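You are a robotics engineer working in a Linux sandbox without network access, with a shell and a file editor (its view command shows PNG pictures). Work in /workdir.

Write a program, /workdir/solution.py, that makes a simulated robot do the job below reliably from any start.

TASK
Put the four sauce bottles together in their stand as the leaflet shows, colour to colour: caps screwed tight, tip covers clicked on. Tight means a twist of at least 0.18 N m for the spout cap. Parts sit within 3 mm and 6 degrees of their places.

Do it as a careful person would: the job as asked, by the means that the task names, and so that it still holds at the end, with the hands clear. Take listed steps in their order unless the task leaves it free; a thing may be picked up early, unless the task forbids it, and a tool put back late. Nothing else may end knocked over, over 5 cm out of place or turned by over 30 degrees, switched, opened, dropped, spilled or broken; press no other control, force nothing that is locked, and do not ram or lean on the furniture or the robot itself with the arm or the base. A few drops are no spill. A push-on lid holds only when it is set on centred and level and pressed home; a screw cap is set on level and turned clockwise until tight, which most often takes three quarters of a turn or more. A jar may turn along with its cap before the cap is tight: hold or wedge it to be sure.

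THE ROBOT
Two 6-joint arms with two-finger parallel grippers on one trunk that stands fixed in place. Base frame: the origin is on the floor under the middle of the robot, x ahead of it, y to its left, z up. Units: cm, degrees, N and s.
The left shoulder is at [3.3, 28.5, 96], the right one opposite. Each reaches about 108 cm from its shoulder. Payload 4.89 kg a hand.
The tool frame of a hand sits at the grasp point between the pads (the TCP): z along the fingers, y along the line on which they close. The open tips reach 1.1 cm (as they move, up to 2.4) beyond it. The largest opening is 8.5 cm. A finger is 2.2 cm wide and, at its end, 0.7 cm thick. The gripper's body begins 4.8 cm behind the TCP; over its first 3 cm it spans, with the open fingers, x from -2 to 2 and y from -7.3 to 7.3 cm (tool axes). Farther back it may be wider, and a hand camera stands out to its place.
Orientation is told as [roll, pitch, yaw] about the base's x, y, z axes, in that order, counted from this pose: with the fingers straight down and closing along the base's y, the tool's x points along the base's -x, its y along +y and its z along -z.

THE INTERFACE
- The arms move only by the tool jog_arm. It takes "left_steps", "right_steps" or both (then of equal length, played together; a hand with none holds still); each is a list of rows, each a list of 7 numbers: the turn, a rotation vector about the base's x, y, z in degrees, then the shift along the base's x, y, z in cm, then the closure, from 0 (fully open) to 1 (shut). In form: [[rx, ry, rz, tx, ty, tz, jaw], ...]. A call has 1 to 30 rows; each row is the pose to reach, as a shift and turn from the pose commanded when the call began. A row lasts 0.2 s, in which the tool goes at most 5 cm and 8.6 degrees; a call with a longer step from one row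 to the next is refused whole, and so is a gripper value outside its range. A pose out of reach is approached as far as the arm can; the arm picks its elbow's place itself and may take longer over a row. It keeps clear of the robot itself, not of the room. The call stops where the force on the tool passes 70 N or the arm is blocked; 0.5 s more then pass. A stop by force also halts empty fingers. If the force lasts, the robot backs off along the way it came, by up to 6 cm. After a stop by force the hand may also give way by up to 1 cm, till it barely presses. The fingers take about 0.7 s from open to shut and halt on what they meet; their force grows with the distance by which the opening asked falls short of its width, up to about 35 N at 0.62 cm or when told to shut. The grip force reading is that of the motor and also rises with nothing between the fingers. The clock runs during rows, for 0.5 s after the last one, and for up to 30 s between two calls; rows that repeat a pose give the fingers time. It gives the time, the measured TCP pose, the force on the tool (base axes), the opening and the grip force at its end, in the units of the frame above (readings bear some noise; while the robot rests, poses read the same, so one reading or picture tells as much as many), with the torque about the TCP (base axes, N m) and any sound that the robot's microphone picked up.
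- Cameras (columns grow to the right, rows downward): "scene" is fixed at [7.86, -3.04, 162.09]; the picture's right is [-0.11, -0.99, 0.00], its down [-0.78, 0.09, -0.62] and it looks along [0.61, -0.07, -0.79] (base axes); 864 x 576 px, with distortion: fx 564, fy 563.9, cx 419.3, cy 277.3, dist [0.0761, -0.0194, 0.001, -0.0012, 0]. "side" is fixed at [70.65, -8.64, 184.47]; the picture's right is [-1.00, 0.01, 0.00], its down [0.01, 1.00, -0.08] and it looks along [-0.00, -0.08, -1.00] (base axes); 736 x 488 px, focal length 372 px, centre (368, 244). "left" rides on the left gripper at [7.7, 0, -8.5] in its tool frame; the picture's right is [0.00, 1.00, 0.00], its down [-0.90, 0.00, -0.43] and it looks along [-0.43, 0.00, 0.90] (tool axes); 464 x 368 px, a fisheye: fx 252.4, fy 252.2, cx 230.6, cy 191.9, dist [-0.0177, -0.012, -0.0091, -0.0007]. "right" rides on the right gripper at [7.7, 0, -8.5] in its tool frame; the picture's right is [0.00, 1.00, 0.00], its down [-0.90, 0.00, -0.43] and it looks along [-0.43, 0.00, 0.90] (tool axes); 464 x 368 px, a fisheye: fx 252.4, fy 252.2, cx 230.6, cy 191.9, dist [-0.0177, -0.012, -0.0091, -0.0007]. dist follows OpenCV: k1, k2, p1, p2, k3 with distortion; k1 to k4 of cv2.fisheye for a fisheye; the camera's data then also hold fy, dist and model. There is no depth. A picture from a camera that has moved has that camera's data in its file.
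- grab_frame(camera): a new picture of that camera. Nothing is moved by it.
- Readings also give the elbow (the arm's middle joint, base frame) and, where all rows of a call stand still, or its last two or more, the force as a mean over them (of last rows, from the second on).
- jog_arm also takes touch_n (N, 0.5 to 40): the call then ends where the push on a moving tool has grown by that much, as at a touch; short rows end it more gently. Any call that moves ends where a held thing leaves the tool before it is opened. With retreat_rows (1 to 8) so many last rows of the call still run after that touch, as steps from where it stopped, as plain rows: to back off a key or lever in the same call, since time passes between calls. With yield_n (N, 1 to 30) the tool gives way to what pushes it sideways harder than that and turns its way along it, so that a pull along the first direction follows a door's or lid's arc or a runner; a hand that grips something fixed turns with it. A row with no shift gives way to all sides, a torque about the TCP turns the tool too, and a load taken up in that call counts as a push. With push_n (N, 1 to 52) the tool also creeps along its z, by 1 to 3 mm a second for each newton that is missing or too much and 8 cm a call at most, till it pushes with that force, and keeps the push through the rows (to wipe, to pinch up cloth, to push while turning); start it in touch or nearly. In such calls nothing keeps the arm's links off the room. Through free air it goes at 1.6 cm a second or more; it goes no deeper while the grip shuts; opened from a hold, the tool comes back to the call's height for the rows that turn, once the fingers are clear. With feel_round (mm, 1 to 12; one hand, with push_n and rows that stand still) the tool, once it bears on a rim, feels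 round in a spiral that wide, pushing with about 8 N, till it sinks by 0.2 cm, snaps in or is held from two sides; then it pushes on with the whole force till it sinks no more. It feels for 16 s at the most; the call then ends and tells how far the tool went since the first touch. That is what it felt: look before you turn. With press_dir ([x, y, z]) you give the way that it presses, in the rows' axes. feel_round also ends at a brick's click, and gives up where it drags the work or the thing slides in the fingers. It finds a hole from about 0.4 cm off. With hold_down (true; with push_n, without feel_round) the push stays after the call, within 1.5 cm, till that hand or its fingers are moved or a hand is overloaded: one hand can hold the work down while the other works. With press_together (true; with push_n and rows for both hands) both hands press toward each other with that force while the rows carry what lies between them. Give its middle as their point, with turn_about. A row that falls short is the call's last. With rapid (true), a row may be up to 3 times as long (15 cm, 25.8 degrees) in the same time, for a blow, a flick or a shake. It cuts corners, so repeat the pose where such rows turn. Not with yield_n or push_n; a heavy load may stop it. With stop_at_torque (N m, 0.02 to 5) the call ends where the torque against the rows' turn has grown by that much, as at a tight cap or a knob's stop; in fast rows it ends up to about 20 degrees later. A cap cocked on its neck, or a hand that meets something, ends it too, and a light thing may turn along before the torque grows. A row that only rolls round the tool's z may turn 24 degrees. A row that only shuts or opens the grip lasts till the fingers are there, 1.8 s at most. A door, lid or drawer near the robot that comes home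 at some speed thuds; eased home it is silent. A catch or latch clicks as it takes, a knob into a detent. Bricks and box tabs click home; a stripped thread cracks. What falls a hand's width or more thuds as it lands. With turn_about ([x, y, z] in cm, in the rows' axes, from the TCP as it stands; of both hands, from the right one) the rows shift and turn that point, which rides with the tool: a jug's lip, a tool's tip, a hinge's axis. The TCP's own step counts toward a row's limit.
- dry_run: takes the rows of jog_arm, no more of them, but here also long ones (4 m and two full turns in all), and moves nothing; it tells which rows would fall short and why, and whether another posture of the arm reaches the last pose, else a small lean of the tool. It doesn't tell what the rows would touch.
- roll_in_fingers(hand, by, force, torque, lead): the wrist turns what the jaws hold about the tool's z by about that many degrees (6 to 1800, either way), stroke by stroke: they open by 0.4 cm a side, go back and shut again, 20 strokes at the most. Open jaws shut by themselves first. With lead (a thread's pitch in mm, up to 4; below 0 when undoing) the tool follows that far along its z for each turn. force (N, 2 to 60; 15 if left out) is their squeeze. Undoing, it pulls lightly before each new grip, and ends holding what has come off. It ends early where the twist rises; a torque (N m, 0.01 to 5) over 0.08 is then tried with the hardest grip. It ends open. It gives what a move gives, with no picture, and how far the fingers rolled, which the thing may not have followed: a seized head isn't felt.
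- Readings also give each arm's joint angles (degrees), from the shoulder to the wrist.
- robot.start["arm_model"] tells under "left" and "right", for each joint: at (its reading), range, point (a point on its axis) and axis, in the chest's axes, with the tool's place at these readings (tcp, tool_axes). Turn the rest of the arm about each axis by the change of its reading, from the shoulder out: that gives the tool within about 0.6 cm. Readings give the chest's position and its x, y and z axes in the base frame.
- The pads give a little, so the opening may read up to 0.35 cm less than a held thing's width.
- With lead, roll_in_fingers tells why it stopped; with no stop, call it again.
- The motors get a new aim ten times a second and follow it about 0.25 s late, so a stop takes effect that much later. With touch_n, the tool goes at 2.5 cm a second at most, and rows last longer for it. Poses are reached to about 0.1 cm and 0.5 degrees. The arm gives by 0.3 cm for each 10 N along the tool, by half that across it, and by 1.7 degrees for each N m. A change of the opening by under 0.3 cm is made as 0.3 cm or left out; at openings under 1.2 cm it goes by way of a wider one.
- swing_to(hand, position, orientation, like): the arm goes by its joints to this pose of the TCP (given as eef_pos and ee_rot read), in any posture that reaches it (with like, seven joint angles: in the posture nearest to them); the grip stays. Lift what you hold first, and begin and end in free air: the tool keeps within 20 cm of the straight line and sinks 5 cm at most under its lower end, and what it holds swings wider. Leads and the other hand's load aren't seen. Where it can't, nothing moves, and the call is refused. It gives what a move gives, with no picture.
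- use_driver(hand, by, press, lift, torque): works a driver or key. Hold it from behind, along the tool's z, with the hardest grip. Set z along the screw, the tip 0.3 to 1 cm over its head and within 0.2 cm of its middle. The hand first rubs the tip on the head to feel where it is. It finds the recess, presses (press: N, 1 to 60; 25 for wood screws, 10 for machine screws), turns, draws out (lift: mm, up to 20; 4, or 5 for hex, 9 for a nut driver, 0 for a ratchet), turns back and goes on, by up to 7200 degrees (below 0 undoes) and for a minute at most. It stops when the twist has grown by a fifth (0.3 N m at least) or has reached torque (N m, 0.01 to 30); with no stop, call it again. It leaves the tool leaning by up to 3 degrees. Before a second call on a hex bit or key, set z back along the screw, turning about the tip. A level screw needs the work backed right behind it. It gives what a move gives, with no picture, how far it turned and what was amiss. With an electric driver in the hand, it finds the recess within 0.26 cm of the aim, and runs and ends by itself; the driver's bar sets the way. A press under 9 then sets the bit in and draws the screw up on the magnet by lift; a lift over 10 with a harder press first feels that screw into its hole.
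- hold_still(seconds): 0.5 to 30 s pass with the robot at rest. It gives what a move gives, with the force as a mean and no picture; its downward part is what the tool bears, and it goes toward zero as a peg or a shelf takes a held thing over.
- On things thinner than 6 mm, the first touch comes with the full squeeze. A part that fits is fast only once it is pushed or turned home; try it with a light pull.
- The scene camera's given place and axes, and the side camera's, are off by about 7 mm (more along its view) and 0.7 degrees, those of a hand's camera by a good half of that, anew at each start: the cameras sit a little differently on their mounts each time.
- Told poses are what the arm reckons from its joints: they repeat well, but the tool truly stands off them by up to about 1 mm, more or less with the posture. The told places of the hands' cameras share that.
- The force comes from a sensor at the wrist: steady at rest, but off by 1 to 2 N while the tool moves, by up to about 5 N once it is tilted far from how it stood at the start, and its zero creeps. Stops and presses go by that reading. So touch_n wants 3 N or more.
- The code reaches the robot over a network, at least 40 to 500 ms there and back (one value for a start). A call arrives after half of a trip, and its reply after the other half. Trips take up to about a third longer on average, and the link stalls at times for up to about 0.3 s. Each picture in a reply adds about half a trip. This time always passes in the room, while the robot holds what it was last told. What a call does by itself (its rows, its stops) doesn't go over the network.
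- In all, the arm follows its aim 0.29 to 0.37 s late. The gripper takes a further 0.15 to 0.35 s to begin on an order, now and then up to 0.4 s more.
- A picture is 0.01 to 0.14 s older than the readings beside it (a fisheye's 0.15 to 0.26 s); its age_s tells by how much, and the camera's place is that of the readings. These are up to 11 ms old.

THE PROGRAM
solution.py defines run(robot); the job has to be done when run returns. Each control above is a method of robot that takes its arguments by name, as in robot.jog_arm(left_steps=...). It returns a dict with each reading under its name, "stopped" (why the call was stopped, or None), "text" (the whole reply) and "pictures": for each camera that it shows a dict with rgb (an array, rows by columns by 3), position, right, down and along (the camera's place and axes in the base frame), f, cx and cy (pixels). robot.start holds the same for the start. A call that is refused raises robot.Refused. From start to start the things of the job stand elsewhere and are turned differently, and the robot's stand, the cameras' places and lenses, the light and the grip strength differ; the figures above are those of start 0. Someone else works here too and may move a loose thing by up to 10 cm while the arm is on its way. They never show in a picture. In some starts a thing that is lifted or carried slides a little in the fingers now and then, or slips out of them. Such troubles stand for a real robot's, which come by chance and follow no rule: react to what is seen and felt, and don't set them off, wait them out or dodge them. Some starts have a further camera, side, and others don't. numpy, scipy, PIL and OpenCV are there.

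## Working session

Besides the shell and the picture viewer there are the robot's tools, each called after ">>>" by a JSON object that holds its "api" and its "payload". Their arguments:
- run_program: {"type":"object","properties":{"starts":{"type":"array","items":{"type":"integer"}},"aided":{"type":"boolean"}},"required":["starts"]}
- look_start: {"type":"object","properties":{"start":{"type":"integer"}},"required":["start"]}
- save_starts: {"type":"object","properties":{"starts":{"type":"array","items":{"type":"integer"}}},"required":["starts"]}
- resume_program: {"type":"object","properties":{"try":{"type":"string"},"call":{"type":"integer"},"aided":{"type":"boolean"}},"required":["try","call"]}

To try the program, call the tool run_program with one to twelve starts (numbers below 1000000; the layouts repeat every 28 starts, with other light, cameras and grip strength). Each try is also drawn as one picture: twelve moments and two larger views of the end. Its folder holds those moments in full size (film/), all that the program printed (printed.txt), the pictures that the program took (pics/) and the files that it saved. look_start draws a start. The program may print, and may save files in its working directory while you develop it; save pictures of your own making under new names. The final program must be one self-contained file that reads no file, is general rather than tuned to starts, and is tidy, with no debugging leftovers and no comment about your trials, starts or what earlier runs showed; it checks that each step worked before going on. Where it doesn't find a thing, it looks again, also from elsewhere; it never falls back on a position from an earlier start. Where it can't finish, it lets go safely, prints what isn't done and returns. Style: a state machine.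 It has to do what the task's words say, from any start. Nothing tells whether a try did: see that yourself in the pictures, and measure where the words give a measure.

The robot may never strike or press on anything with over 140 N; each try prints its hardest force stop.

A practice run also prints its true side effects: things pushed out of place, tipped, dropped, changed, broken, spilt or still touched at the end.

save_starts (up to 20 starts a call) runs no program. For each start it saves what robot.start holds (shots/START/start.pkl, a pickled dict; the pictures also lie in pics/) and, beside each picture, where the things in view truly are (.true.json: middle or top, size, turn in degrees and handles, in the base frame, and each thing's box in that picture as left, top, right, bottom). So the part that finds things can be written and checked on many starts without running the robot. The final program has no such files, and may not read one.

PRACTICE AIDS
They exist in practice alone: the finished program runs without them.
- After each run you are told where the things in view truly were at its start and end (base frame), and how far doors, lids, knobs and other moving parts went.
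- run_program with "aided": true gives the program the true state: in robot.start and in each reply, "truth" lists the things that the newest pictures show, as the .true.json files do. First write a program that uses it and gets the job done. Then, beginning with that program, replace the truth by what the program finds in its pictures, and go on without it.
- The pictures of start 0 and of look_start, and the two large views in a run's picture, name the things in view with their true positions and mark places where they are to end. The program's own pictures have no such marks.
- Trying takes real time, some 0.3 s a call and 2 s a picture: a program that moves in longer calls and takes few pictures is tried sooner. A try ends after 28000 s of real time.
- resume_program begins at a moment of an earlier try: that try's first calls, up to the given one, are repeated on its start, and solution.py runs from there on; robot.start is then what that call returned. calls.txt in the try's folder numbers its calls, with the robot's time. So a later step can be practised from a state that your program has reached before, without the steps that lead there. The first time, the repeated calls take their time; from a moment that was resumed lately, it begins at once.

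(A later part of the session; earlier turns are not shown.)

```bash
cd /workdir; cmp solution.py dev/sol.py; cmp solution.py dev/tmp/good_066.py; ls dev/tmp | tail -5; ls tmp 2>/dev/null | tail; wc -l solution.py; cat dev/src/7_*
```

```text
t2.py
t3.py
t4.py
t5.py
t6.py
t7.py
t8.py
t9.py
z2.py
z3.py
2495 solution.py


# --------------------------------------------------------------------------- planning grasps

# A way to take a part: the most that it is good for, the height of the pads over the part's base, the width
# there, the opening to come with, how far the tips reach past that point, and by how much they close askew of
# straight across. With holds that stop short of the point, the fingers feel their way further down.
# The uses are "fit", "raise" (stand it up on a free spot) and "move" (lay it down where it is easier to take).
Hold = namedtuple("Hold", "use height width opening depth skew", defaults=[0])
HOLDS = {kind: [Hold(*hold) for hold in holds] for kind, holds in {
    "bottle": [("fit", 12.4, 3.4, 5.5, 0.7), ("raise", 9.3, 5.0, 7.4, 1.2), ("raise", 9.3, 5.0, 6.2, 1.2),
               ("move", 6.0, 5.0, 6.6, 0.9), ("move", 2.5, 5.0, 6.6, 0.9)],
    "seal": [("fit", 0.25, 0.75, 1.6, 0.25), ("fit", 0.25, 0.75, 1.8, -0.1), ("raise", 0.25, 0.7, 1.8, -0.1),
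             ("move", 0.25, 4.4, 5.6, -0.1), ("raise", 0.25, 0.5, 2.0, -1.3, 90)],
    "valve": [("fit", 1.55, 1.2, 3.0, 0.42), ("raise", 0.72, 3.5, 4.8, 0.5), ("move", 0.72, 3.5, 4.1, 0.3),
              ("move", 0.72, 3.3, 4.2, 0.6, 50), ("move", 0.6, 3.1, 4.0, 0.8, 90)],
    "cap": [("fit", 1.5, 4.5, 5.7, 0.9), ("move", 1.1, 4.8, 6.2, 0.9, 26), ("move", 4.1, 2.2, 3.6, 0.6),
            ("move", 4.1, 2.2, 3.8, 0.6, 40)],
    "cover": [("fit", 0.95, 1.32, 2.7, 0.58), ("move", 0.9, 1.8, 3.0, 0.5, 90), ("move", 0.9, 1.32, 2.0, 0.4),
              ("move", 0.9, 1.9, 3.2, 0.5, 25), ("move", 0.9, 2.1, 3.3, 0.5, 55), ("move", 0.9, 2.1, 3.2, 0.5, 72),
              ("move", 0.9, 2.1, 3.2, 0.5, 40), ("move", 0.9, 1.8, 2.8, -0.3, 90), ("move", 0.9, 1.3, 2.2, -0.3)],
}.items()}
RIGHTS_ITSELF = {"bottle": 0, "seal": 50, "valve": 50, "cap": 25, "cover": 0}  # from this tilt, when let go
MOST_LEAN, GROUND_GAP, THING_GAP = 55.0, 0.1, 0.15
# Where the held part hovers for the last look: how far over the top of what it goes on, and how far beside it.
HOVER = {"bottle": (1.5, 0.0), "seal": (4.0, 3.0), "valve": (4.0, 2.5), "cap": (4.5, 2.7), "cover": (2.2, 4.0)}
CAP_BACKDROP, LABEL_BACKDROP = (4.2, 14.0), (8.7, 0.0)
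# How a seal is tilted to go on, and its way: how far past the neck, and how far the finger tips are over the rim.
SEAL_DIP, SEAL_PATH = 12.0, ((0.55, 3.0), (0.55, 0.15), (-0.25, 0.15))
TOPS = {"bottle": 3.8, "seal": 13.0, "valve": 13.0, "cap": 14.3, "cover": 17.25}  # over the cup's floor

Grasp = namedtuple("Grasp", "arm hold pose approach leeway held purpose cost")
Drop = namedtuple("Drop", "pose part")


def tidied(part):
    """The part with a tilt that is within the noise of a plain one set to that."""
    for tilt in (0, 90, 180):
        if abs(part.tilt - tilt) < LEAST_TILT:
            return part.moved(part.middle, sin(radians(tilt)) * unit(part.axis * FLAT) + cos(radians(tilt)) * UP)
    return part


def orientations(part, hold, level):
    """Tool orientations whose pads fit a hold; level is a direction to count from for an upright part."""
    first = unit(np.cross(part.axis, UP)) if abs(part.axis[2]) < 0.999 else level
    if hold.skew:
        angles = {hold.skew, 180 - hold.skew, 180 + hold.skew, 360 - hold.skew}
        closings = [turn(UP * angle) @ first for angle in angles]
    else:
        closings = [turn(part.axis * angle) @ first for angle in range(0, 360, 15)]
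    for closing in closings:
        if abs(closing[2]) < 0.52:
            for pitch in span(60, 7.5):
                forward = turn(closing * pitch) @ unit(closing * closing[2] - UP)
                yield np.array([np.cross(closing, forward), closing, forward]).T


def grip_pose(part, hold, rotation, side, room, skip):
    """The pose with a hold's point between the pads and the fingers clear of all else; None if there is none."""
    point = part.point(hold.height) + rotation[:, 1] * side * SEAL_OFFSET
    tip = reach_of_tips(hold.width)
    fingers = np.vstack([hand_balls(round(hold.width + 0.3, 1)), hand_balls(hold.opening)])
    fingers = fingers[fingers[:, 2] > -4]
    in_line = rotation[:, 2] @ part.axis < -0.997
    aside, rise = grid(span(0 if in_line else 0.8, 0.2), np.arange(0, 0.9, 0.08)).T[..., None]
    positions = point - rotation[:, 2] * (tip - hold.depth) + aside * rotation[:, 0] + rise * UP
    off_middle, _, along = ((point - positions) @ rotation).T
    usable = (np.abs(off_middle) <= 0.85) & (tip - along >= min(0.6 * hold.depth, 0.33, hold.depth - 0.1))
    positions = positions[usable][np.argsort((np.abs(off_middle) + 2 * rise[:, 0])[usable])]
    points = positions[:, None] + fingers[:, :3] @ rotation.T
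    obstacles = [(room.to_ground, GROUND_GAP)] + [(part.distance, GROUND_GAP)] * (part.kind != "seal")
    for distance, gap in obstacles + [(partial(room.to_things, skip=skip), THING_GAP)]:
        free = (distance(points) - fingers[:, 3]).min(1) >= gap
        if not free.any():
            return None
        positions, points = positions[free], points[free]
    return Pose(positions[0], rotation)


def leeway_under(pose, hold, room, skip):
    """How far fingers that feel their way can go down from a pose and still shut on nothing but the part."""
    openings = np.linspace(hold.width, hold.opening, 4).round(1)
    fingers = placed(np.vstack([hand_balls(opening) for opening in openings]), *pose)
    depths = np.arange(0, 0.41 if hold.use == "fit" else 0.71, 0.05)
    points = fingers[:, :3] - UP * depths[:, None, None]
    free = (np.minimum(room.to_ground(points), room.to_things(points, skip)) - fingers[:, 3]).min(1)
    return depths[np.minimum.accumulate(free) > -0.02].max(initial=0)


def centred(held, hold, side):
    """A part in the tool frame, as the closing pads have lined it up."""
    axis = held.axis if hold.skew else unit(held.axis * [1, 0, 1])
    point = held.point(hold.height) * [1, 0, 1] - [0, side * SEAL_OFFSET, 0]
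    return held.moved(point + axis * (held.shape.height / 2 - hold.height), axis)


def strain(joints):
    """A cost for joints near the ends of their ranges."""
    spare = np.minimum(joints - JOINT_RANGE[:, 0], JOINT_RANGE[:, 1] - joints)
    return np.maximum(1 - spare / 12, 0).sum() * 1.5 + abs(joints[5]) / 200


def upright(rotation, held):
    """The nearest tool orientation in which a held part's axis points up."""
    return turn(swing(rotation @ held.axis, UP)) @ rotation


def hover_over(held, rotation, seat, shun=CAP_BACKDROP):
    """The pose from which the camera sees both a held part and its seat.

    The line of sight past a cover keeps off a circle (radius, height) round the seat that has its colour.
    """
    over, beside = HOVER[held.kind]
    height = TOPS[held.kind] + over + held.shape.height / 2
    away, sight = -unit(rotation[:, 0] * FLAT), rotation @ (held.middle - CAMERA_PLACE)
    if held.kind == "cover":
        beside = max(beside, shun[0] + (height - shun[1]) * (sight @ away) / min(sight[2], -1))
    middle = at_height(seat.middle, CUP_FLOOR + height) + away * beside * (rotation[2, 0] > -0.3)
    return Pose(middle - rotation @ held.middle, rotation)


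def over_cover(rotation, cover):
    """The pose in which the shut finger tips, pointing straight down, touch a fitted cover."""
    return Pose(cover.top + UP * reach_of_tips(0.0), plumb(rotation))


def hook_poses(seal, rotation, seat):
    """Poses that dip the free side of a held seal behind the bottle's rim, and then draw it against the neck."""
    free_side = unit(rotation @ (seal.middle * [0, 1, 0]) * FLAT)
    rotation = turn(np.cross(UP, free_side) * SEAL_DIP) @ rotation
    tips = placed(hand_balls(HOLDS["seal"][0].width), 0, rotation)[:, 2].min()
    hooked = Pose(at_height(seat.middle - rotation @ seal.middle, CUP_FLOOR + BOTTLE_HEIGHT - tips), rotation)
    return [hooked.shifted(free_side * ahead + UP * over) for ahead, over in SEAL_PATH]


def plan_fitting(arm, held, sauce):
    """The orientation in which a held part goes into its seat best; None if there is none."""
    room, options = arm.room, []
    seat = room.seat(held.kind, sauce)
    for yaw in range(0, 360, 15):
        rotation = upright(aim(room.stand.yaw + yaw), held)
        final, hover = Pose(seat.middle - rotation @ held.middle, rotation), hover_over(held, rotation, seat)
        poses = [final, hover]
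        if held.kind == "cover":
            poses += [hover_over(held, rotation, seat, LABEL_BACKDROP), over_cover(rotation, seat).shifted(UP * 3)]
        if held.kind == "seal":
            poses += hook_poses(held, rotation, seat)
        joints = [arm.joints(pose) for pose in poses]
        if all(entry is not None for entry in joints):
            off_front = angle_between((rotation[:, 0] - 2 * rotation[:, 2]) * FLAT, -room.stand.v)
            options.append((max(map(strain, joints)) + off_front / 60, yaw, final, hover))
    width = HOLDS[held.kind][0].opening
    for _, _, final, hover in sorted(options):
        if (arm.clearance([final, hover], width, skip=room.stack(sauce)).min() > 0.4
                and arm.clearance([hover], width, held).min() > 0.8):
            return final.rotation
    return None


def free_spots(room, part):
    """Places with much room round them that the right hand reaches from straight above, the best first.

    Best are those from which nothing rolls off the table, and to which the way does not lead over the stand.
    """
    spots = table_map(room, TABLE_TOP)[::5, ::5]
    spots[..., 2] = room.floor_under(spots)
    free = np.minimum(room.to_things(spots + UP, [part]), room.to_steps(spots) + 1.5)
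    free = np.minimum(free, room.inside_table(spots) - 1.5)
    reach = norm((spots - ARM_BASE["right"]) * FLAT)
    beside_stand = box_distance(room.stand.local(np.linspace(part.middle, spots, 16))[..., :2], STAND_HALF).min(0)
    risk = 6 * np.exp(-room.inside_table(spots) / 8) + 1.5 * (spots[..., 2] == TABLE_TOP) + 2 * (beside_stand < 1)
    score = np.minimum(free, 7) + 9 - risk - norm((spots - part.middle) * FLAT) / 25 - np.maximum(reach - 74, 0) / 8
    return peaks(score * (free > part.shape.radius + 2.2) * (reach > 48) * (reach < 86), spots, 0, 5)[:8]


def plan_drop(arm, held, hold, rotation, part, sauce, follow_up):
    """Where and how to set down a part that is held in an orientation; None if there is no good way.

    With follow_up it must be possible to take the part from there and get on with it.
    """
    for spot in free_spots(arm.room, part):
        options = []
        for yaw in range(0, 360, 20):
            turned = turn(UP * yaw) @ rotation
            pose = Pose(spot - turned @ held.middle, turned)
            body = placed(np.vstack([hand_balls(hold.opening), hand_balls(round(hold.width, 1)), held.balls()]), *pose)
            pose = pose.shifted(UP * (spot[2] + GROUND_GAP - (body[:, 2] - body[:, 3]).min()))
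            joints = arm.joints(pose)
            if joints is not None:
                top_end = (turned @ held.axis) * FLAT
                options.append((strain(joints) - top_end @ unit(ARM_BASE["right"] - spot), yaw, pose))
        tried = 0
        for _, _, pose in sorted(options):
            things, ground = arm.clearance([pose, pose.shifted(UP * APPROACH)], hold.opening, held, [part]).min(1)
            if things < 1.0 or ground < 0:
                continue
            lying = held.carried(*pose)
            if lying.tilt <= RIGHTS_ITSELF[part.kind] + 1:
                lying = lying.moved(lying.point(0) + UP * lying.shape.height / 2, UP)
            lying = lying.resting_on(spot[2])
            if not follow_up or plan_grasp([arm if arm.hand == "right" else arm.other], lying, sauce, part):
                return Drop(pose, lying)
            tried += 1
            if tried == 3:
                break
    return None


def drop_rotation(grasp_rotation, held, purpose):
    """The orientation, apart from its yaw, in which a held part is set down."""
    if purpose != "raise":
        return grasp_rotation
    rotation = upright(FINGERS_DOWN, held)
    excess = max(angle_between(rotation[:, 2], -UP) - MOST_LEAN, 0)
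    return turn(unit(np.cross(rotation[:, 2], -UP)) * excess) @ rotation


def purposes(part, hold, rotation):
    """What a grasp can be used for, with a cost for each."""
    slant, firm = angle_between(rotation[:, 2], -part.axis), hold.use != "move"
    if part.kind == "seal" and firm and (part.tilt < 60 if hold.skew else slant > 30):
        return  # only a seal on edge offers its faces, and a finger enters the ring only from about straight ahead
    if part.kind == "seal" and hold.use == "fit" and part.tilt > 1:
        return
    if hold.use == "fit" and slant <= {"cover": MOST_LEAN, "seal": 4}.get(part.kind, 1):
        yield "fit", (slant / 40) ** 2 + (1.5 if rotation[:, 0] @ part.axis < -0.2 else 0)
    if firm and slant <= MOST_LEAN + RIGHTS_ITSELF[part.kind]:
        lever = abs(hold.height - BULK[part.kind])
        yield "raise", 6 + lever + (min(slant, MOST_LEAN) / 40) ** 2 + max(slant - MOST_LEAN, 0) / 12
    elif firm and part.tilt > 150 and slant < MOST_LEAN + 100:
        yield "raise", 6 + slant / 20
    if part.tilt > 10 or not firm:
        yield "move", 20


def plan_grasp(arms, part, sauce, instead_of=None):
    """The best way to take a part; None if there is none.

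    instead_of is the part's present self when this looks ahead to a place where it is to be laid.
    """
    room, skip, part = arms[0].room, [part, instead_of], tidied(part)
    options = []
    for rank, hold in enumerate(HOLDS[part.kind]):
        sides = (1, -1) if part.kind == "seal" and hold.use != "move" and not hold.skew else (0,)
        for rotation in orientations(part, hold, room.table.v):
            cost = 2 * rank + (angle_between(rotation[:, 2], -UP) / 40) ** 2 + 6 * abs(rotation[2, 1])
            if part.kind == "seal" and hold.use == "fit":
                cost += 3 * abs(rotation[:, 1] @ room.table.u)
            for (purpose, extra), arm, side in product(purposes(part, hold, rotation), arms, sides):
                if purpose != "move" or not instead_of:
                    total = cost + extra + (2 if arm.hand == "left" else 0)
                    options.append((total, len(options), arm, hold, rotation, side, purpose))
    best = None
    for cost, _, arm, hold, rotation, side, purpose in sorted(options):
        if best and cost >= best.cost:
            break
        if arm.joints(Pose(part.point(hold.height) - rotation[:, 2] * 1.5, rotation)) is None:
            continue
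        pose = grip_pose(part, hold, rotation, side, room, skip)
        if pose is None:
            continue
        approach = pose.shifted(APPROACH * unit(UP - rotation[:, 2]))
        things, ground = arm.clearance(line(approach, pose, 1.2) + [approach], hold.opening, skip=skip).min(1)
        if things < THING_GAP or ground < 0.05:
            continue
        cost += 3 * max(1.2 - things, 0) + max(strain(arm.joints(entry)) for entry in (pose, approach))
        cost += abs(arm.joints(approach) - arm.stance.joints).max() / 150
        off_middle, _, along = (part.point(hold.height) - pose.position) @ rotation
        cost, leeway = cost + abs(off_middle), 0.0
        if hold.depth < 0:
            leeway = leeway_under(pose, hold, room, skip)
            depth = reach_of_tips(hold.width) - along - leeway * rotation[2, 2]
            cost += 0 if hold.skew else 20 * max(0.25 - depth, 0)  # a round side needs pads past its middle
        for failed in room.failed_grasps:
            distance, angle = failed.pose.gap(pose)
            cost += (distance < 4) * (3 * (failed.hold == hold) + 2 * (failed.arm is arm)) / (1 if angle < 25 else 3)
        if best and cost >= best.cost:
            continue
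        held = centred(part.relative_to(*pose), hold, side)
        if purpose == "fit":
            possible = plan_fitting(arm, held, sauce) is not None
        else:
            possible = plan_drop(arm, held, hold, drop_rotation(rotation, held, purpose), instead_of or skip[0], sauce,
                                 follow_up=purpose == "move")
        if possible:
            best = Grasp(arm, hold, pose, approach, leeway, held, purpose, cost)
    return best


# The hand that holds a bottle comes from the front, leaning over its camera; the other twists the cap from above.
BODY_HEIGHT, BODY_OPENING, BODY_GRIP, STROKE = 79.8, 5.8, 4.6, 60.0
Teamwork = namedtuple("Teamwork", "holder body before twister skirt above")


def plan_tightening(arms, sauce):
    """How one hand can hold a bottle while the other twists its cap; None if they cannot."""
    room, hold = arms[0].room, HOLDS["cap"][0]
    cap, stack, overreach = room.seat("cap", sauce), room.stack(sauce), reach_of_tips(hold.width) - hold.depth
    bottles = [part for part in room.parts if part.kind == "bottle"]  # their cups keep them clear of the fingers
    for holder, twister in (arms, arms[::-1]):
        for lean, depth in product((62, 68, 56), (1.2, 1.5)):
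            rotation = aim(room.stand.yaw + 90, lean, room.stand.yaw + 90)
            body = Pose(at_height(cap.middle, BODY_HEIGHT) - room.stand.v * depth, rotation)
            before = body.shifted(-7 * rotation[:, 2])
            if holder.clearance(line(before, body, 1.5) + [before], BODY_OPENING, skip=stack + bottles).min() < 0.1:
                continue
            outward, options = azimuth_of(cap.middle - ARM_BASE[twister.hand]), []
            for slant, off, flip in product(range(0, 41, 5), range(0, 360, 15), (0, 180)):
                rotation = aim(outward + off + flip, slant, outward + off)
                skirt = Pose(cap.point(hold.height) - rotation[:, 2] * overreach, rotation)
                poses = [skirt.turned(-UP * angle, cap.middle) for angle in np.linspace(0, STROKE + 15, 6)]
                poses += [pose.shifted(UP * 6) for pose in poses[::5]]
                joints = [twister.joints(pose) for pose in poses]
                if all(entry is not None for entry in joints) and np.abs(np.diff(joints[:6], axis=0)).max() < 40:
                    options.append((slant / 15 + max(map(strain, joints)), len(options), poses))
            holding = holder.balls(body, BODY_OPENING)
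            for _, _, poses in sorted(options):
                if twister.clearance(poses, hold.opening, skip=stack, other=holding).min() > 0.2:
                    return Teamwork(holder, body, before, twister, poses[0], poses[6])
    return Nonecmp: dev/tmp/good_066.py: No such file or directory
ls: cannot access 'dev/tmp': No such file or directory
```

```bash
cd /workdir; cmp solution.py tmp/good_066.py; cat dev/src/8_* | head -420
```

```text
# ------------------------------------------------------------------------------------ the job

# For the look over the table: x, y, yaw and lean of each hand, high over everything.
SURVEY = {"left": ((44, 24, 45, 0), (58, 28, 10, 0), (62, 6, 0, 0)),
          "right": ((52, -10, 45, 0), (70, -16, 45, 0), (76, -36, 10, 0), (86, -22, -10, 20))}
SURVEY_HEIGHT, SURVEY_SHIFTS = 107.0, ((0, 0), (-7, 0), (-3, 5), (-10, 3))
CLOSE_LOOK = ((1, 0, 8), (-0.5, 0, 14), (-2, 0, 20))
WIDE_LOOK = ((0, 0, 18), (0, 0, 24), (0, 0, 12))
GOES_ON = {"seal": "bottle", "valve": "bottle", "cap": "valve", "cover": "cap"}
# Over the part's final place: where it meets the rim if it is off centre, and below what it has gone in.
ENTRY = {"bottle": (3.8, 1.5), "valve": (0.65, 0.35), "cap": (1.45, 1.25), "cover": (0.95, 0.55)}
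NUDGES = [np.zeros(3)] + [radius * heading(first + angle) for radius, first in ((0.19, 0), (0.33, 30))
                          for angle in (0, 120, 240, 60, 180, 300)]
THREAD_TURN, THREAD_DROP = 1180.0, 0.6
LOOSE_TORQUE, TIGHT_TORQUE = 0.09, 0.32
LEVER_TORQUE = 0.3  # when a cap that is moved aside hangs on the thread and tips its bottle
MOST_WEIGHT = 3.0  # of a part, with the drift of the force reading
MOST_SETBACKS, MOST_LOOKS = 13, 26


class Job:
    """The state machine: each state is a method that returns the next state."""

    def __init__(self, robot):
        self.link, self.room = Link(robot), Room()
        self.arms = right, left = [Arm(self.link, hand, self.room) for hand in HANDS]
        right.other, left.other = left, right
        self.tight, self.abandoned = set(), set()
        self.setbacks, self.looks, self.survey_shifts = Counter(), Counter(), cycle(SURVEY_SHIFTS)
        self.kind = self.sauce = self.part = self.arm = self.grasp = self.close_looks = self.teamwork = None

    def run(self):
        state = self.survey
        while state:
            try:
                state = state()
            except (Setback, ValueError) as setback:  # the latter comes of a fit to a picture that shows too little
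                print(f"Setback in {state.__name__}: {setback}.")
                self.setbacks[self.step] += 1
                state = self.recover if self.setbacks[self.step] < MOST_SETBACKS else self.give_up

    @property
    def step(self):
        return self.kind, self.sauce

    @property
    def seat(self):
        return self.room.seat(*self.step)

    def steps_left(self):
        """What is still to be done, in the leaflet's order."""
        done = set(self.room.fitted) | {("twist", sauce) for sauce in self.tight}
        steps = product(("bottle", "seal", "valve", "cap", "twist", "cover"), self.room.order or SAUCES)
        return [step for step in steps if step not in done]

    def next_step(self):
        """Choose what to do next; a step that keeps failing lets the others of its kind go first."""
        steps = [(kind, sauce) for kind, sauce in self.steps_left() if sauce not in self.abandoned]
        if not steps:
            return self.finish
        self.kind, self.sauce = min(steps, key=lambda step: (step[0] != steps[0][0], self.setbacks[step] // 2))
        self.part = self.grasp = None
        return self.hold_bottle if self.kind == "twist" else self.find_part

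    # ---- looking

    def look_over_table(self):
        """Pictures of the whole table, each time from other places."""
        views, shift = [], np.array([*next(self.survey_shifts), SURVEY_HEIGHT])
        for arm in self.arms[::-1]:
            arm.other.park()
            pictures, poses = [], []
            for x, y, yaw, lean in SURVEY[arm.hand]:
                arm.travel(Pose(shift + [x, y, 0], aim(yaw, lean, yaw)), FULL_OPENING)
                pictures.append(arm.picture())
                poses.append(arm.pose)
            if arm.lens is None:
                arm.lens = Lens(pictures[0])
                arm.lens.calibrate(pictures, poses)
            views += [View(picture, arm.lens, FULL_OPENING) for picture in pictures]
        return views

    def survey(self):
        """Find the stand, what surrounds it, and all parts."""
        room = self.room
        for arm in self.arms:
            if arm.pose.position[2] < SURVEY_HEIGHT:
                arm.back_off(np.array([-3, 0, SURVEY_HEIGHT + 3 - arm.pose.position[2]]))
        views = self.look_over_table()
        found = find_stand(views)
        if found is None:
            raise Setback("the stand is not in view")
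        room.table, room.table_width = find_table(views, found[0])
        room.leaflet = find_leaflet(views, room.table, room.table_width)
        room.trays = find_trays(views, room)
        room.stand, room.order = found
        for kind in SEATS:
            for colour, count in Counter(colour_of(kind, sauce) for sauce in SAUCES).items():
                room.loose += detect(views, room, kind, colour, count)
        room.ribs = [Frame(at_height(part.middle, TABLE_TOP), room.table.yaw)
                     for part in room.loose if part.kind == "seal"]
        return self.next_step

    def review(self):
        """See where the stand and the trays are now; trouble that keeps coming may be due to a change there."""
        room, views = self.room, self.look_over_table()
        found = find_stand(views, room.order)
        if found:
            room.move_stand(found[0])
        room.trays = find_trays(views, room)
        return self.next_step

    def locate_stand(self, arm):
        """Find the stand anew, from several places in front of it."""
        room, views = self.room, []
        for along in (0, 9, -9):
            point = room.stand.point([along, 0, 7])
            views.append(arm.look_at(point, ((0, 0, 22), (0, 0, 28)), room.parts, -room.stand.v))
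            found = find_stand(views, room.order)
            if found:
                room.move_stand(found[0])
                return
        raise Setback("the stand is not in view")

    def find_part(self):
        """Choose a part for this step and have a close look at it; after trouble, from two new sides.

        A part that has come to lie on the bottles goes first, else the one that is easiest to take.
        """
        room, colour = self.room, colour_of(*self.step)
        self.looks[self.step] += 1
        if self.looks[self.step] > MOST_LOOKS:
            return self.give_up
        parts = [part for part in room.loose if (part.kind, part.colour) == (self.kind, colour)]
        waiting = [sauce for kind, sauce in self.steps_left() if kind == self.kind]
        parts = ([part for part in parts if room.over_cup(part, self.sauce)]
                 or [part for part in parts if not any(room.over_cup(part, sauce) for sauce in waiting)])
        if not parts:
            return self.search
        plans = {part: plan_grasp(self.arms, part, self.sauce) for part in parts}
        self.part = min(parts, key=lambda part: (part.lowest < CUP_RIM, plans[part].cost) if plans[part] else (2,))
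        grasp = plans[self.part]
        arm = grasp.arm if grasp else min(self.arms, key=lambda arm: norm(self.part.middle - ARM_BASE[arm.hand]))
        arm.other.park()
        point = self.part.top if self.kind == "bottle" and self.part.tilt < 10 else self.part.middle
        skip = [self.part] + room.stack(self.sauce) * room.over_cup(self.part, self.sauce)
        side = heading(137 * self.looks[self.step])
        trouble = any(self.setbacks[self.kind, sauce] for sauce in SAUCES) or self.looks[self.step] > 3
        sides = (side, -side) if trouble else (None,)
        self.close_looks = [arm.look_at(point, CLOSE_LOOK, skip, side) for side in sides]
        if not self.update_part(self.close_looks):
            return self.search
        if self.kind == "seal" and room.over_cup(self.part, self.sauce):
            room.loose.remove(self.part)
            self.arm, room.fitted[self.step] = arm, self.seat
            return self.level_seal if self.part.tilt > 20 else self.push_seal
        self.plan(self.arms)
        return self.pick_up

    def update_part(self, views):
        """Take over where pictures show the part; tells whether they do."""
        seen = refit(self.part, views, self.room)
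        self.room.loose.remove(self.part)
        if seen:
            self.part = seen
            self.room.loose.append(seen)
        return seen is not None

    def search(self):
        """Look for a part that is missing: round its last place, all over the table, and along the stand."""
        room, colour, views = self.room, colour_of(*self.step), []

        def look(place, side=None):
            arm = min(self.arms, key=lambda arm: norm(place - ARM_BASE[arm.hand]) + 15 * (arm.hand == "left"))
            with suppress(Setback):
                arm.other.park()
                return [arm.look_at(place, WIDE_LOOK, side=side)]
            return []

        def lookouts():
            if self.part:
                place = at_height(self.part.middle, TABLE_TOP + (SHOULDER if self.kind == "bottle" else 0))
                yield look(place, -room.stand.v) + look(place, room.stand.u)
            yield self.look_over_table()
            for v in (-7, 8, 2):
                yield [view for u in GAPS for view in look(room.stand.point([u, v, 0]), np.zeros(3))]

        for new_views in lookouts():
            views += new_views
            found = new_views and detect(views, room, self.kind, colour, 1)
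            if found:
                room.loose += found
                return self.find_part
        self.looks[self.step] += 4
        raise Setback(f"the {colour} {self.kind} is nowhere to be seen")

    # ---- taking and bringing

    def plan(self, arms):
        self.grasp = plan_grasp(arms, self.part, self.sauce)
        if self.grasp is None:
            raise Setback(f"there is no way to take the {self.part}")
        self.arm = self.grasp.arm
        return self.grasp

    def pick_up(self):
        """Go to the part, see that it is still there, and take it."""
        arm = self.arm
        arm.other.park()
        arm.travel(self.grasp.approach, self.grasp.hold.opening)
        view, before = arm.look(), self.part
        in_place = self.kind != "seal" and coverage(before, [view]) > 0.8
        if not in_place and not self.update_part([view]):
            return self.search
        shift = self.part.point(BULK[self.kind]) - before.point(BULK[self.kind])
        aside = norm(np.cross(shift, unit(before.middle - view.origin)))
        if aside > 0.8 or not self.update_part([view, *self.close_looks]):
            raise Setback(f"the {before} has moved")
        grasp = self.plan([arm])
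        if np.greater(arm.pose.gap(grasp.approach), (1.0, 6)).any():
            arm.travel(grasp.approach, grasp.hold.opening)
        if arm.opening != grasp.hold.opening:
            arm.grip(grasp.hold.opening)
        arm.settle(grasp.approach)
        idle_force = arm.reading("wrist_force")
        if not arm.glide(grasp.pose):
            raise Setback(f"the fingers met something on their way to the {self.part}")
        if grasp.hold.depth < 0:
            arm.feel_down(arm.pose.position[2] - grasp.pose.position[2] + grasp.leeway + 0.15, step=0.06)
        else:
            arm.settle(grasp.pose)
        arm.grip(0.0)
        if abs(arm.width - grasp.hold.width) > min(0.3 if grasp.hold.use == "fit" else 0.8, 0.6 * grasp.hold.width):
            raise Setback(f"the fingers have closed to {arm.width} cm on the {self.part}")
        self.room.loose.remove(self.part)
        off_plan = (grasp.pose.position - arm.pose.position) @ arm.pose.rotation * [1, 0, 1]
        arm.held, arm.held_width = grasp.held.moved(grasp.held.middle + off_plan), arm.width
        arm.withdraw()
        if (idle_force - arm.reading("wrist_force"))[2] > MOST_WEIGHT:
            arm.held = None
            self.room.loose.append(self.part)
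            arm.glide(grasp.pose.shifted(-UP * grasp.leeway))
            raise Setback(f"something heavy has come up with the {self.part}")
        return self.bring if grasp.purpose == "fit" else self.set_aside

    def set_aside(self):
        """Set the held part down where it can be taken better."""
        arm, hold, moving = self.arm, self.grasp.hold, self.grasp.purpose == "move"
        rotation = drop_rotation(self.grasp.pose.rotation, arm.held, self.grasp.purpose)
        drop = (moving and plan_drop(arm, arm.held, hold, rotation, self.part, self.sauce, True)
                or plan_drop(arm, arm.held, hold, rotation, self.part, self.sauce, False))
        if drop is None:
            raise Setback(f"there is no free spot for the {self.part}")
        arm.travel(drop.pose.shifted(UP * APPROACH))
        if not arm.feel_down(APPROACH - 1.2, step=0.5):
            arm.feel_down(2.2, step=0.15)
        self.part = drop.part
        self.room.loose.append(drop.part)
        arm.release(hold.opening)
        arm.withdraw()
        return self.find_part

    def bring(self):
        """Carry the part over its seat and see exactly where both are."""
        arm, stand_found = self.arm, False
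        for _ in range(5):
            rotation = plan_fitting(arm, arm.held, self.sauce)
            if rotation is None:
                return self.set_aside
            held, seat = arm.held, self.seat
            arm.travel(hover_over(held, rotation, seat, LABEL_BACKDROP))
            view = arm.look()
            self.see_load(view)
            if norm(arm.held.middle - held.middle) > 0.5 or angle_between(arm.held.axis, held.axis) > 8:
                continue
            if self.kind == "cover":
                arm.travel(hover_over(arm.held, rotation, seat))
                view = arm.look()
            if not self.see_seat(view, stand_found):
                self.locate_stand(arm)
                stand_found = True
            elif norm(self.seat.middle - seat.middle) < 0.8:
                return self.hook_on if self.kind == "seal" else self.set_on
        raise Setback(f"the {self.part} and its seat do not keep their places")

    def see_load(self, view):
        """Take over how a picture shows the part between the fingers."""
        arm = self.arm
        load = refit_held(arm.load, view, arm.pose.rotation)
        if load is None:
            raise Setback(f"the {arm.held} is not seen between the fingers")
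        arm.held = load.relative_to(*arm.pose)

    def see_seat(self, view, stand_found):
        """Take over where a picture shows what the part goes on; tells whether the seat's place is known now."""
        room = self.room
        if self.kind == "bottle":
            stand = refine_stand([view], room.stand)
            cover = label_cover([view], stand.point(LABEL_SPOTS))[range(4), [SAUCES.index(name) for name in room.order]]
            if cover.sum() > 1.7:
                room.move_stand(stand)
            return cover.sum() > 1.7 or stand_found
        point = locate_fitted(room.fitted[GOES_ON[self.kind], self.sauce], view)
        if point is None or norm((point - self.seat.middle) * FLAT) > 0.5 and not stand_found:
            return False
        sight, shift = unit(point - view.origin) * FLAT, (point - self.seat.middle) * FLAT
        if self.kind == "cover" and norm(shift) < 0.5:  # a view from the side tells little about distance
            point = point - sight * (sight @ shift)
        room.move_stack(self.sauce, point)
        return True

    # ---- fitting

    def set_on(self):
        """Lower the part into its seat; where it meets a rim, try right beside."""
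        arm, seat = self.arm, self.seat
        rim, inside = ENTRY[self.kind]
        rotation = upright(arm.pose.rotation, arm.held)
        home = Pose(seat.middle - rotation @ arm.held.middle, rotation)
        self.link.sounds.clear()
        arm.settle(Pose(at_height(home.position, arm.pose.position[2]), rotation))
        idle_torque = arm.reading("wrist_torque")
        for nudge in NUDGES:
            arm.settle(home.shifted(nudge + UP * (rim + 0.45)))
            threaded = self.kind == "cap" and norm(arm.reading("wrist_torque") - idle_torque) > LEVER_TORQUE
            arm.feel_down(rim + 0.8, step=0.2 if self.kind == "bottle" else 0.12)
            if self.kind == "cap" and inside < arm.load.middle[2] - seat.middle[2] < rim:
                arm.feel_down(0.7)  # it may only have grazed the rim
            if threaded or arm.load.middle[2] - seat.middle[2] < inside:
                self.room.fitted[self.step] = seat
                self.room.move_stack(self.sauce, arm.load.middle)
                return {"cap": self.run_down, "cover": self.click_on}.get(self.kind, self.let_go)
            arm.back_off(UP * 0.5)
        raise Setback(f"the {self.part} does not go into its seat")

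    def let_go(self):
        self.arm.release(self.grasp.hold.opening)
        self.arm.withdraw()
        return self.check_fit

    def hook_on(self):
        """Hook the free side of the seal on the neck, and let go of the other side at the rim."""
        arm = self.arm
        above, dipped, drawn = hook_poses(arm.held, upright(arm.pose.rotation, arm.held), self.seat)
        arm.settle(above)
        arm.settle(dipped)
        arm.glide(drawn)
        if not arm.feel_down(0.8, step=0.08):
            raise Setback("the finger in the seal has missed the bottle's rim")
        self.room.fitted[self.step] = self.seat
        arm.release(HOLDS["seal"][0].opening)
        arm.back_off(UP * 2.0)
        return self.push_seal

    def level_seal(self):
        """Press on the high side of a seal that hangs askew on the mouth, and draw it out over the rim."""
        arm, outward = self.arm, -unit(self.part.axis * FLAT)
        rim = self.room.fitted["bottle", self.sauce].top + NECK_RADIUS * outward
        arm.travel(Pose(rim + UP * (reach_of_tips(0.0) + 3.0), plumb(arm.pose.rotation)), 0.0)
        if arm.feel_down(2.8, step=0.2):
            arm.shift(0.6 * outward, step=0.1, push_n=4)
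        arm.back_off(UP * 2.0)
        return self.push_seal

    def push_seal(self):
        """Push the seal down the neck to the shoulder, with the finger tips on either side."""
        arm, seal = self.arm, self.seat
        arm.opening = 2 * NECK_RADIUS + 0.3
        home = Pose(seal.top + UP * reach_of_tips(arm.opening), plumb(arm.pose.rotation))
        for yaw in (0, 60, -60):
            pose = home.turned(UP * yaw, seal.middle)
            above = pose.shifted(UP * 2.6)
            if arm.clearance([pose, above], arm.opening, skip=self.room.stack(self.sauce)).min() < 0:
                continue
            if np.greater(arm.pose.gap(above), (4, 25)).any():
                arm.travel(above.shifted(UP))
            arm.settle(above)
            for force in (18, 30, 40):
                arm.feel_down(arm.pose.position[2] - home.position[2] + 0.04 * force, step=0.2, force=force)
                excess = arm.pose.position[2] - home.position[2]
                if excess < 0.1:
                    break
            arm.back_off(UP * 6.0)
            if excess < 0.2:
                return self.check_fit
        raise Setback("the seal does not go down to the shoulder")

    def run_down(self):
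        """Screw the cap down to its stop, stroke by stroke, pushing lightly so that the thread takes."""
        arm, hold, cap = self.arm, self.grasp.hold, self.seat
        regrip = cap.point(hold.height + 0.3) + UP * (reach_of_tips(hold.width) - hold.depth)
        arm.held, turned, sunk = None, 0.0, 0.0
        for stroke in range(12):
            angle, height = min(arm.room_to_turn(cap.middle, -1), max(THREAD_TURN - turned, 150)), arm.pose.position[2]
            arm.twist(-angle, cap.middle, push_n=12 if stroke < 6 else 20)
            turned, sunk = turned + angle, sunk + height - arm.pose.position[2]
            arm.grip(hold.opening - 0.3)
            if turned > THREAD_TURN - 30 and sunk > THREAD_DROP:
                arm.back_off(UP * 6.0)
                return self.check_fit
            arm.shift(UP * 0.7)
            arm.twist(min(arm.room_to_turn(cap.middle, 1), max(THREAD_TURN - turned, 150)), cap.middle)
            arm.settle(Pose(regrip, plumb(arm.pose.rotation)))
            arm.grip(0.0)
            if abs(arm.width - hold.width) > 0.3:
                break
        raise Setback("the cap does not go down its thread")

    def click_on(self):
        """Let go of the cover and press it home with the shut finger tips."""
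        arm = self.arm
        arm.feel_down(0.4, step=0.1, force=7)
        arm.release(self.grasp.hold.opening)
        arm.withdraw()
        home = over_cover(arm.pose.rotation, self.seat)
        arm.travel(home.shifted(UP * 3.0), 0.0)
        arm.settle(home.shifted(UP * 1.0))
        touched = arm.feel_down(1.5)
```

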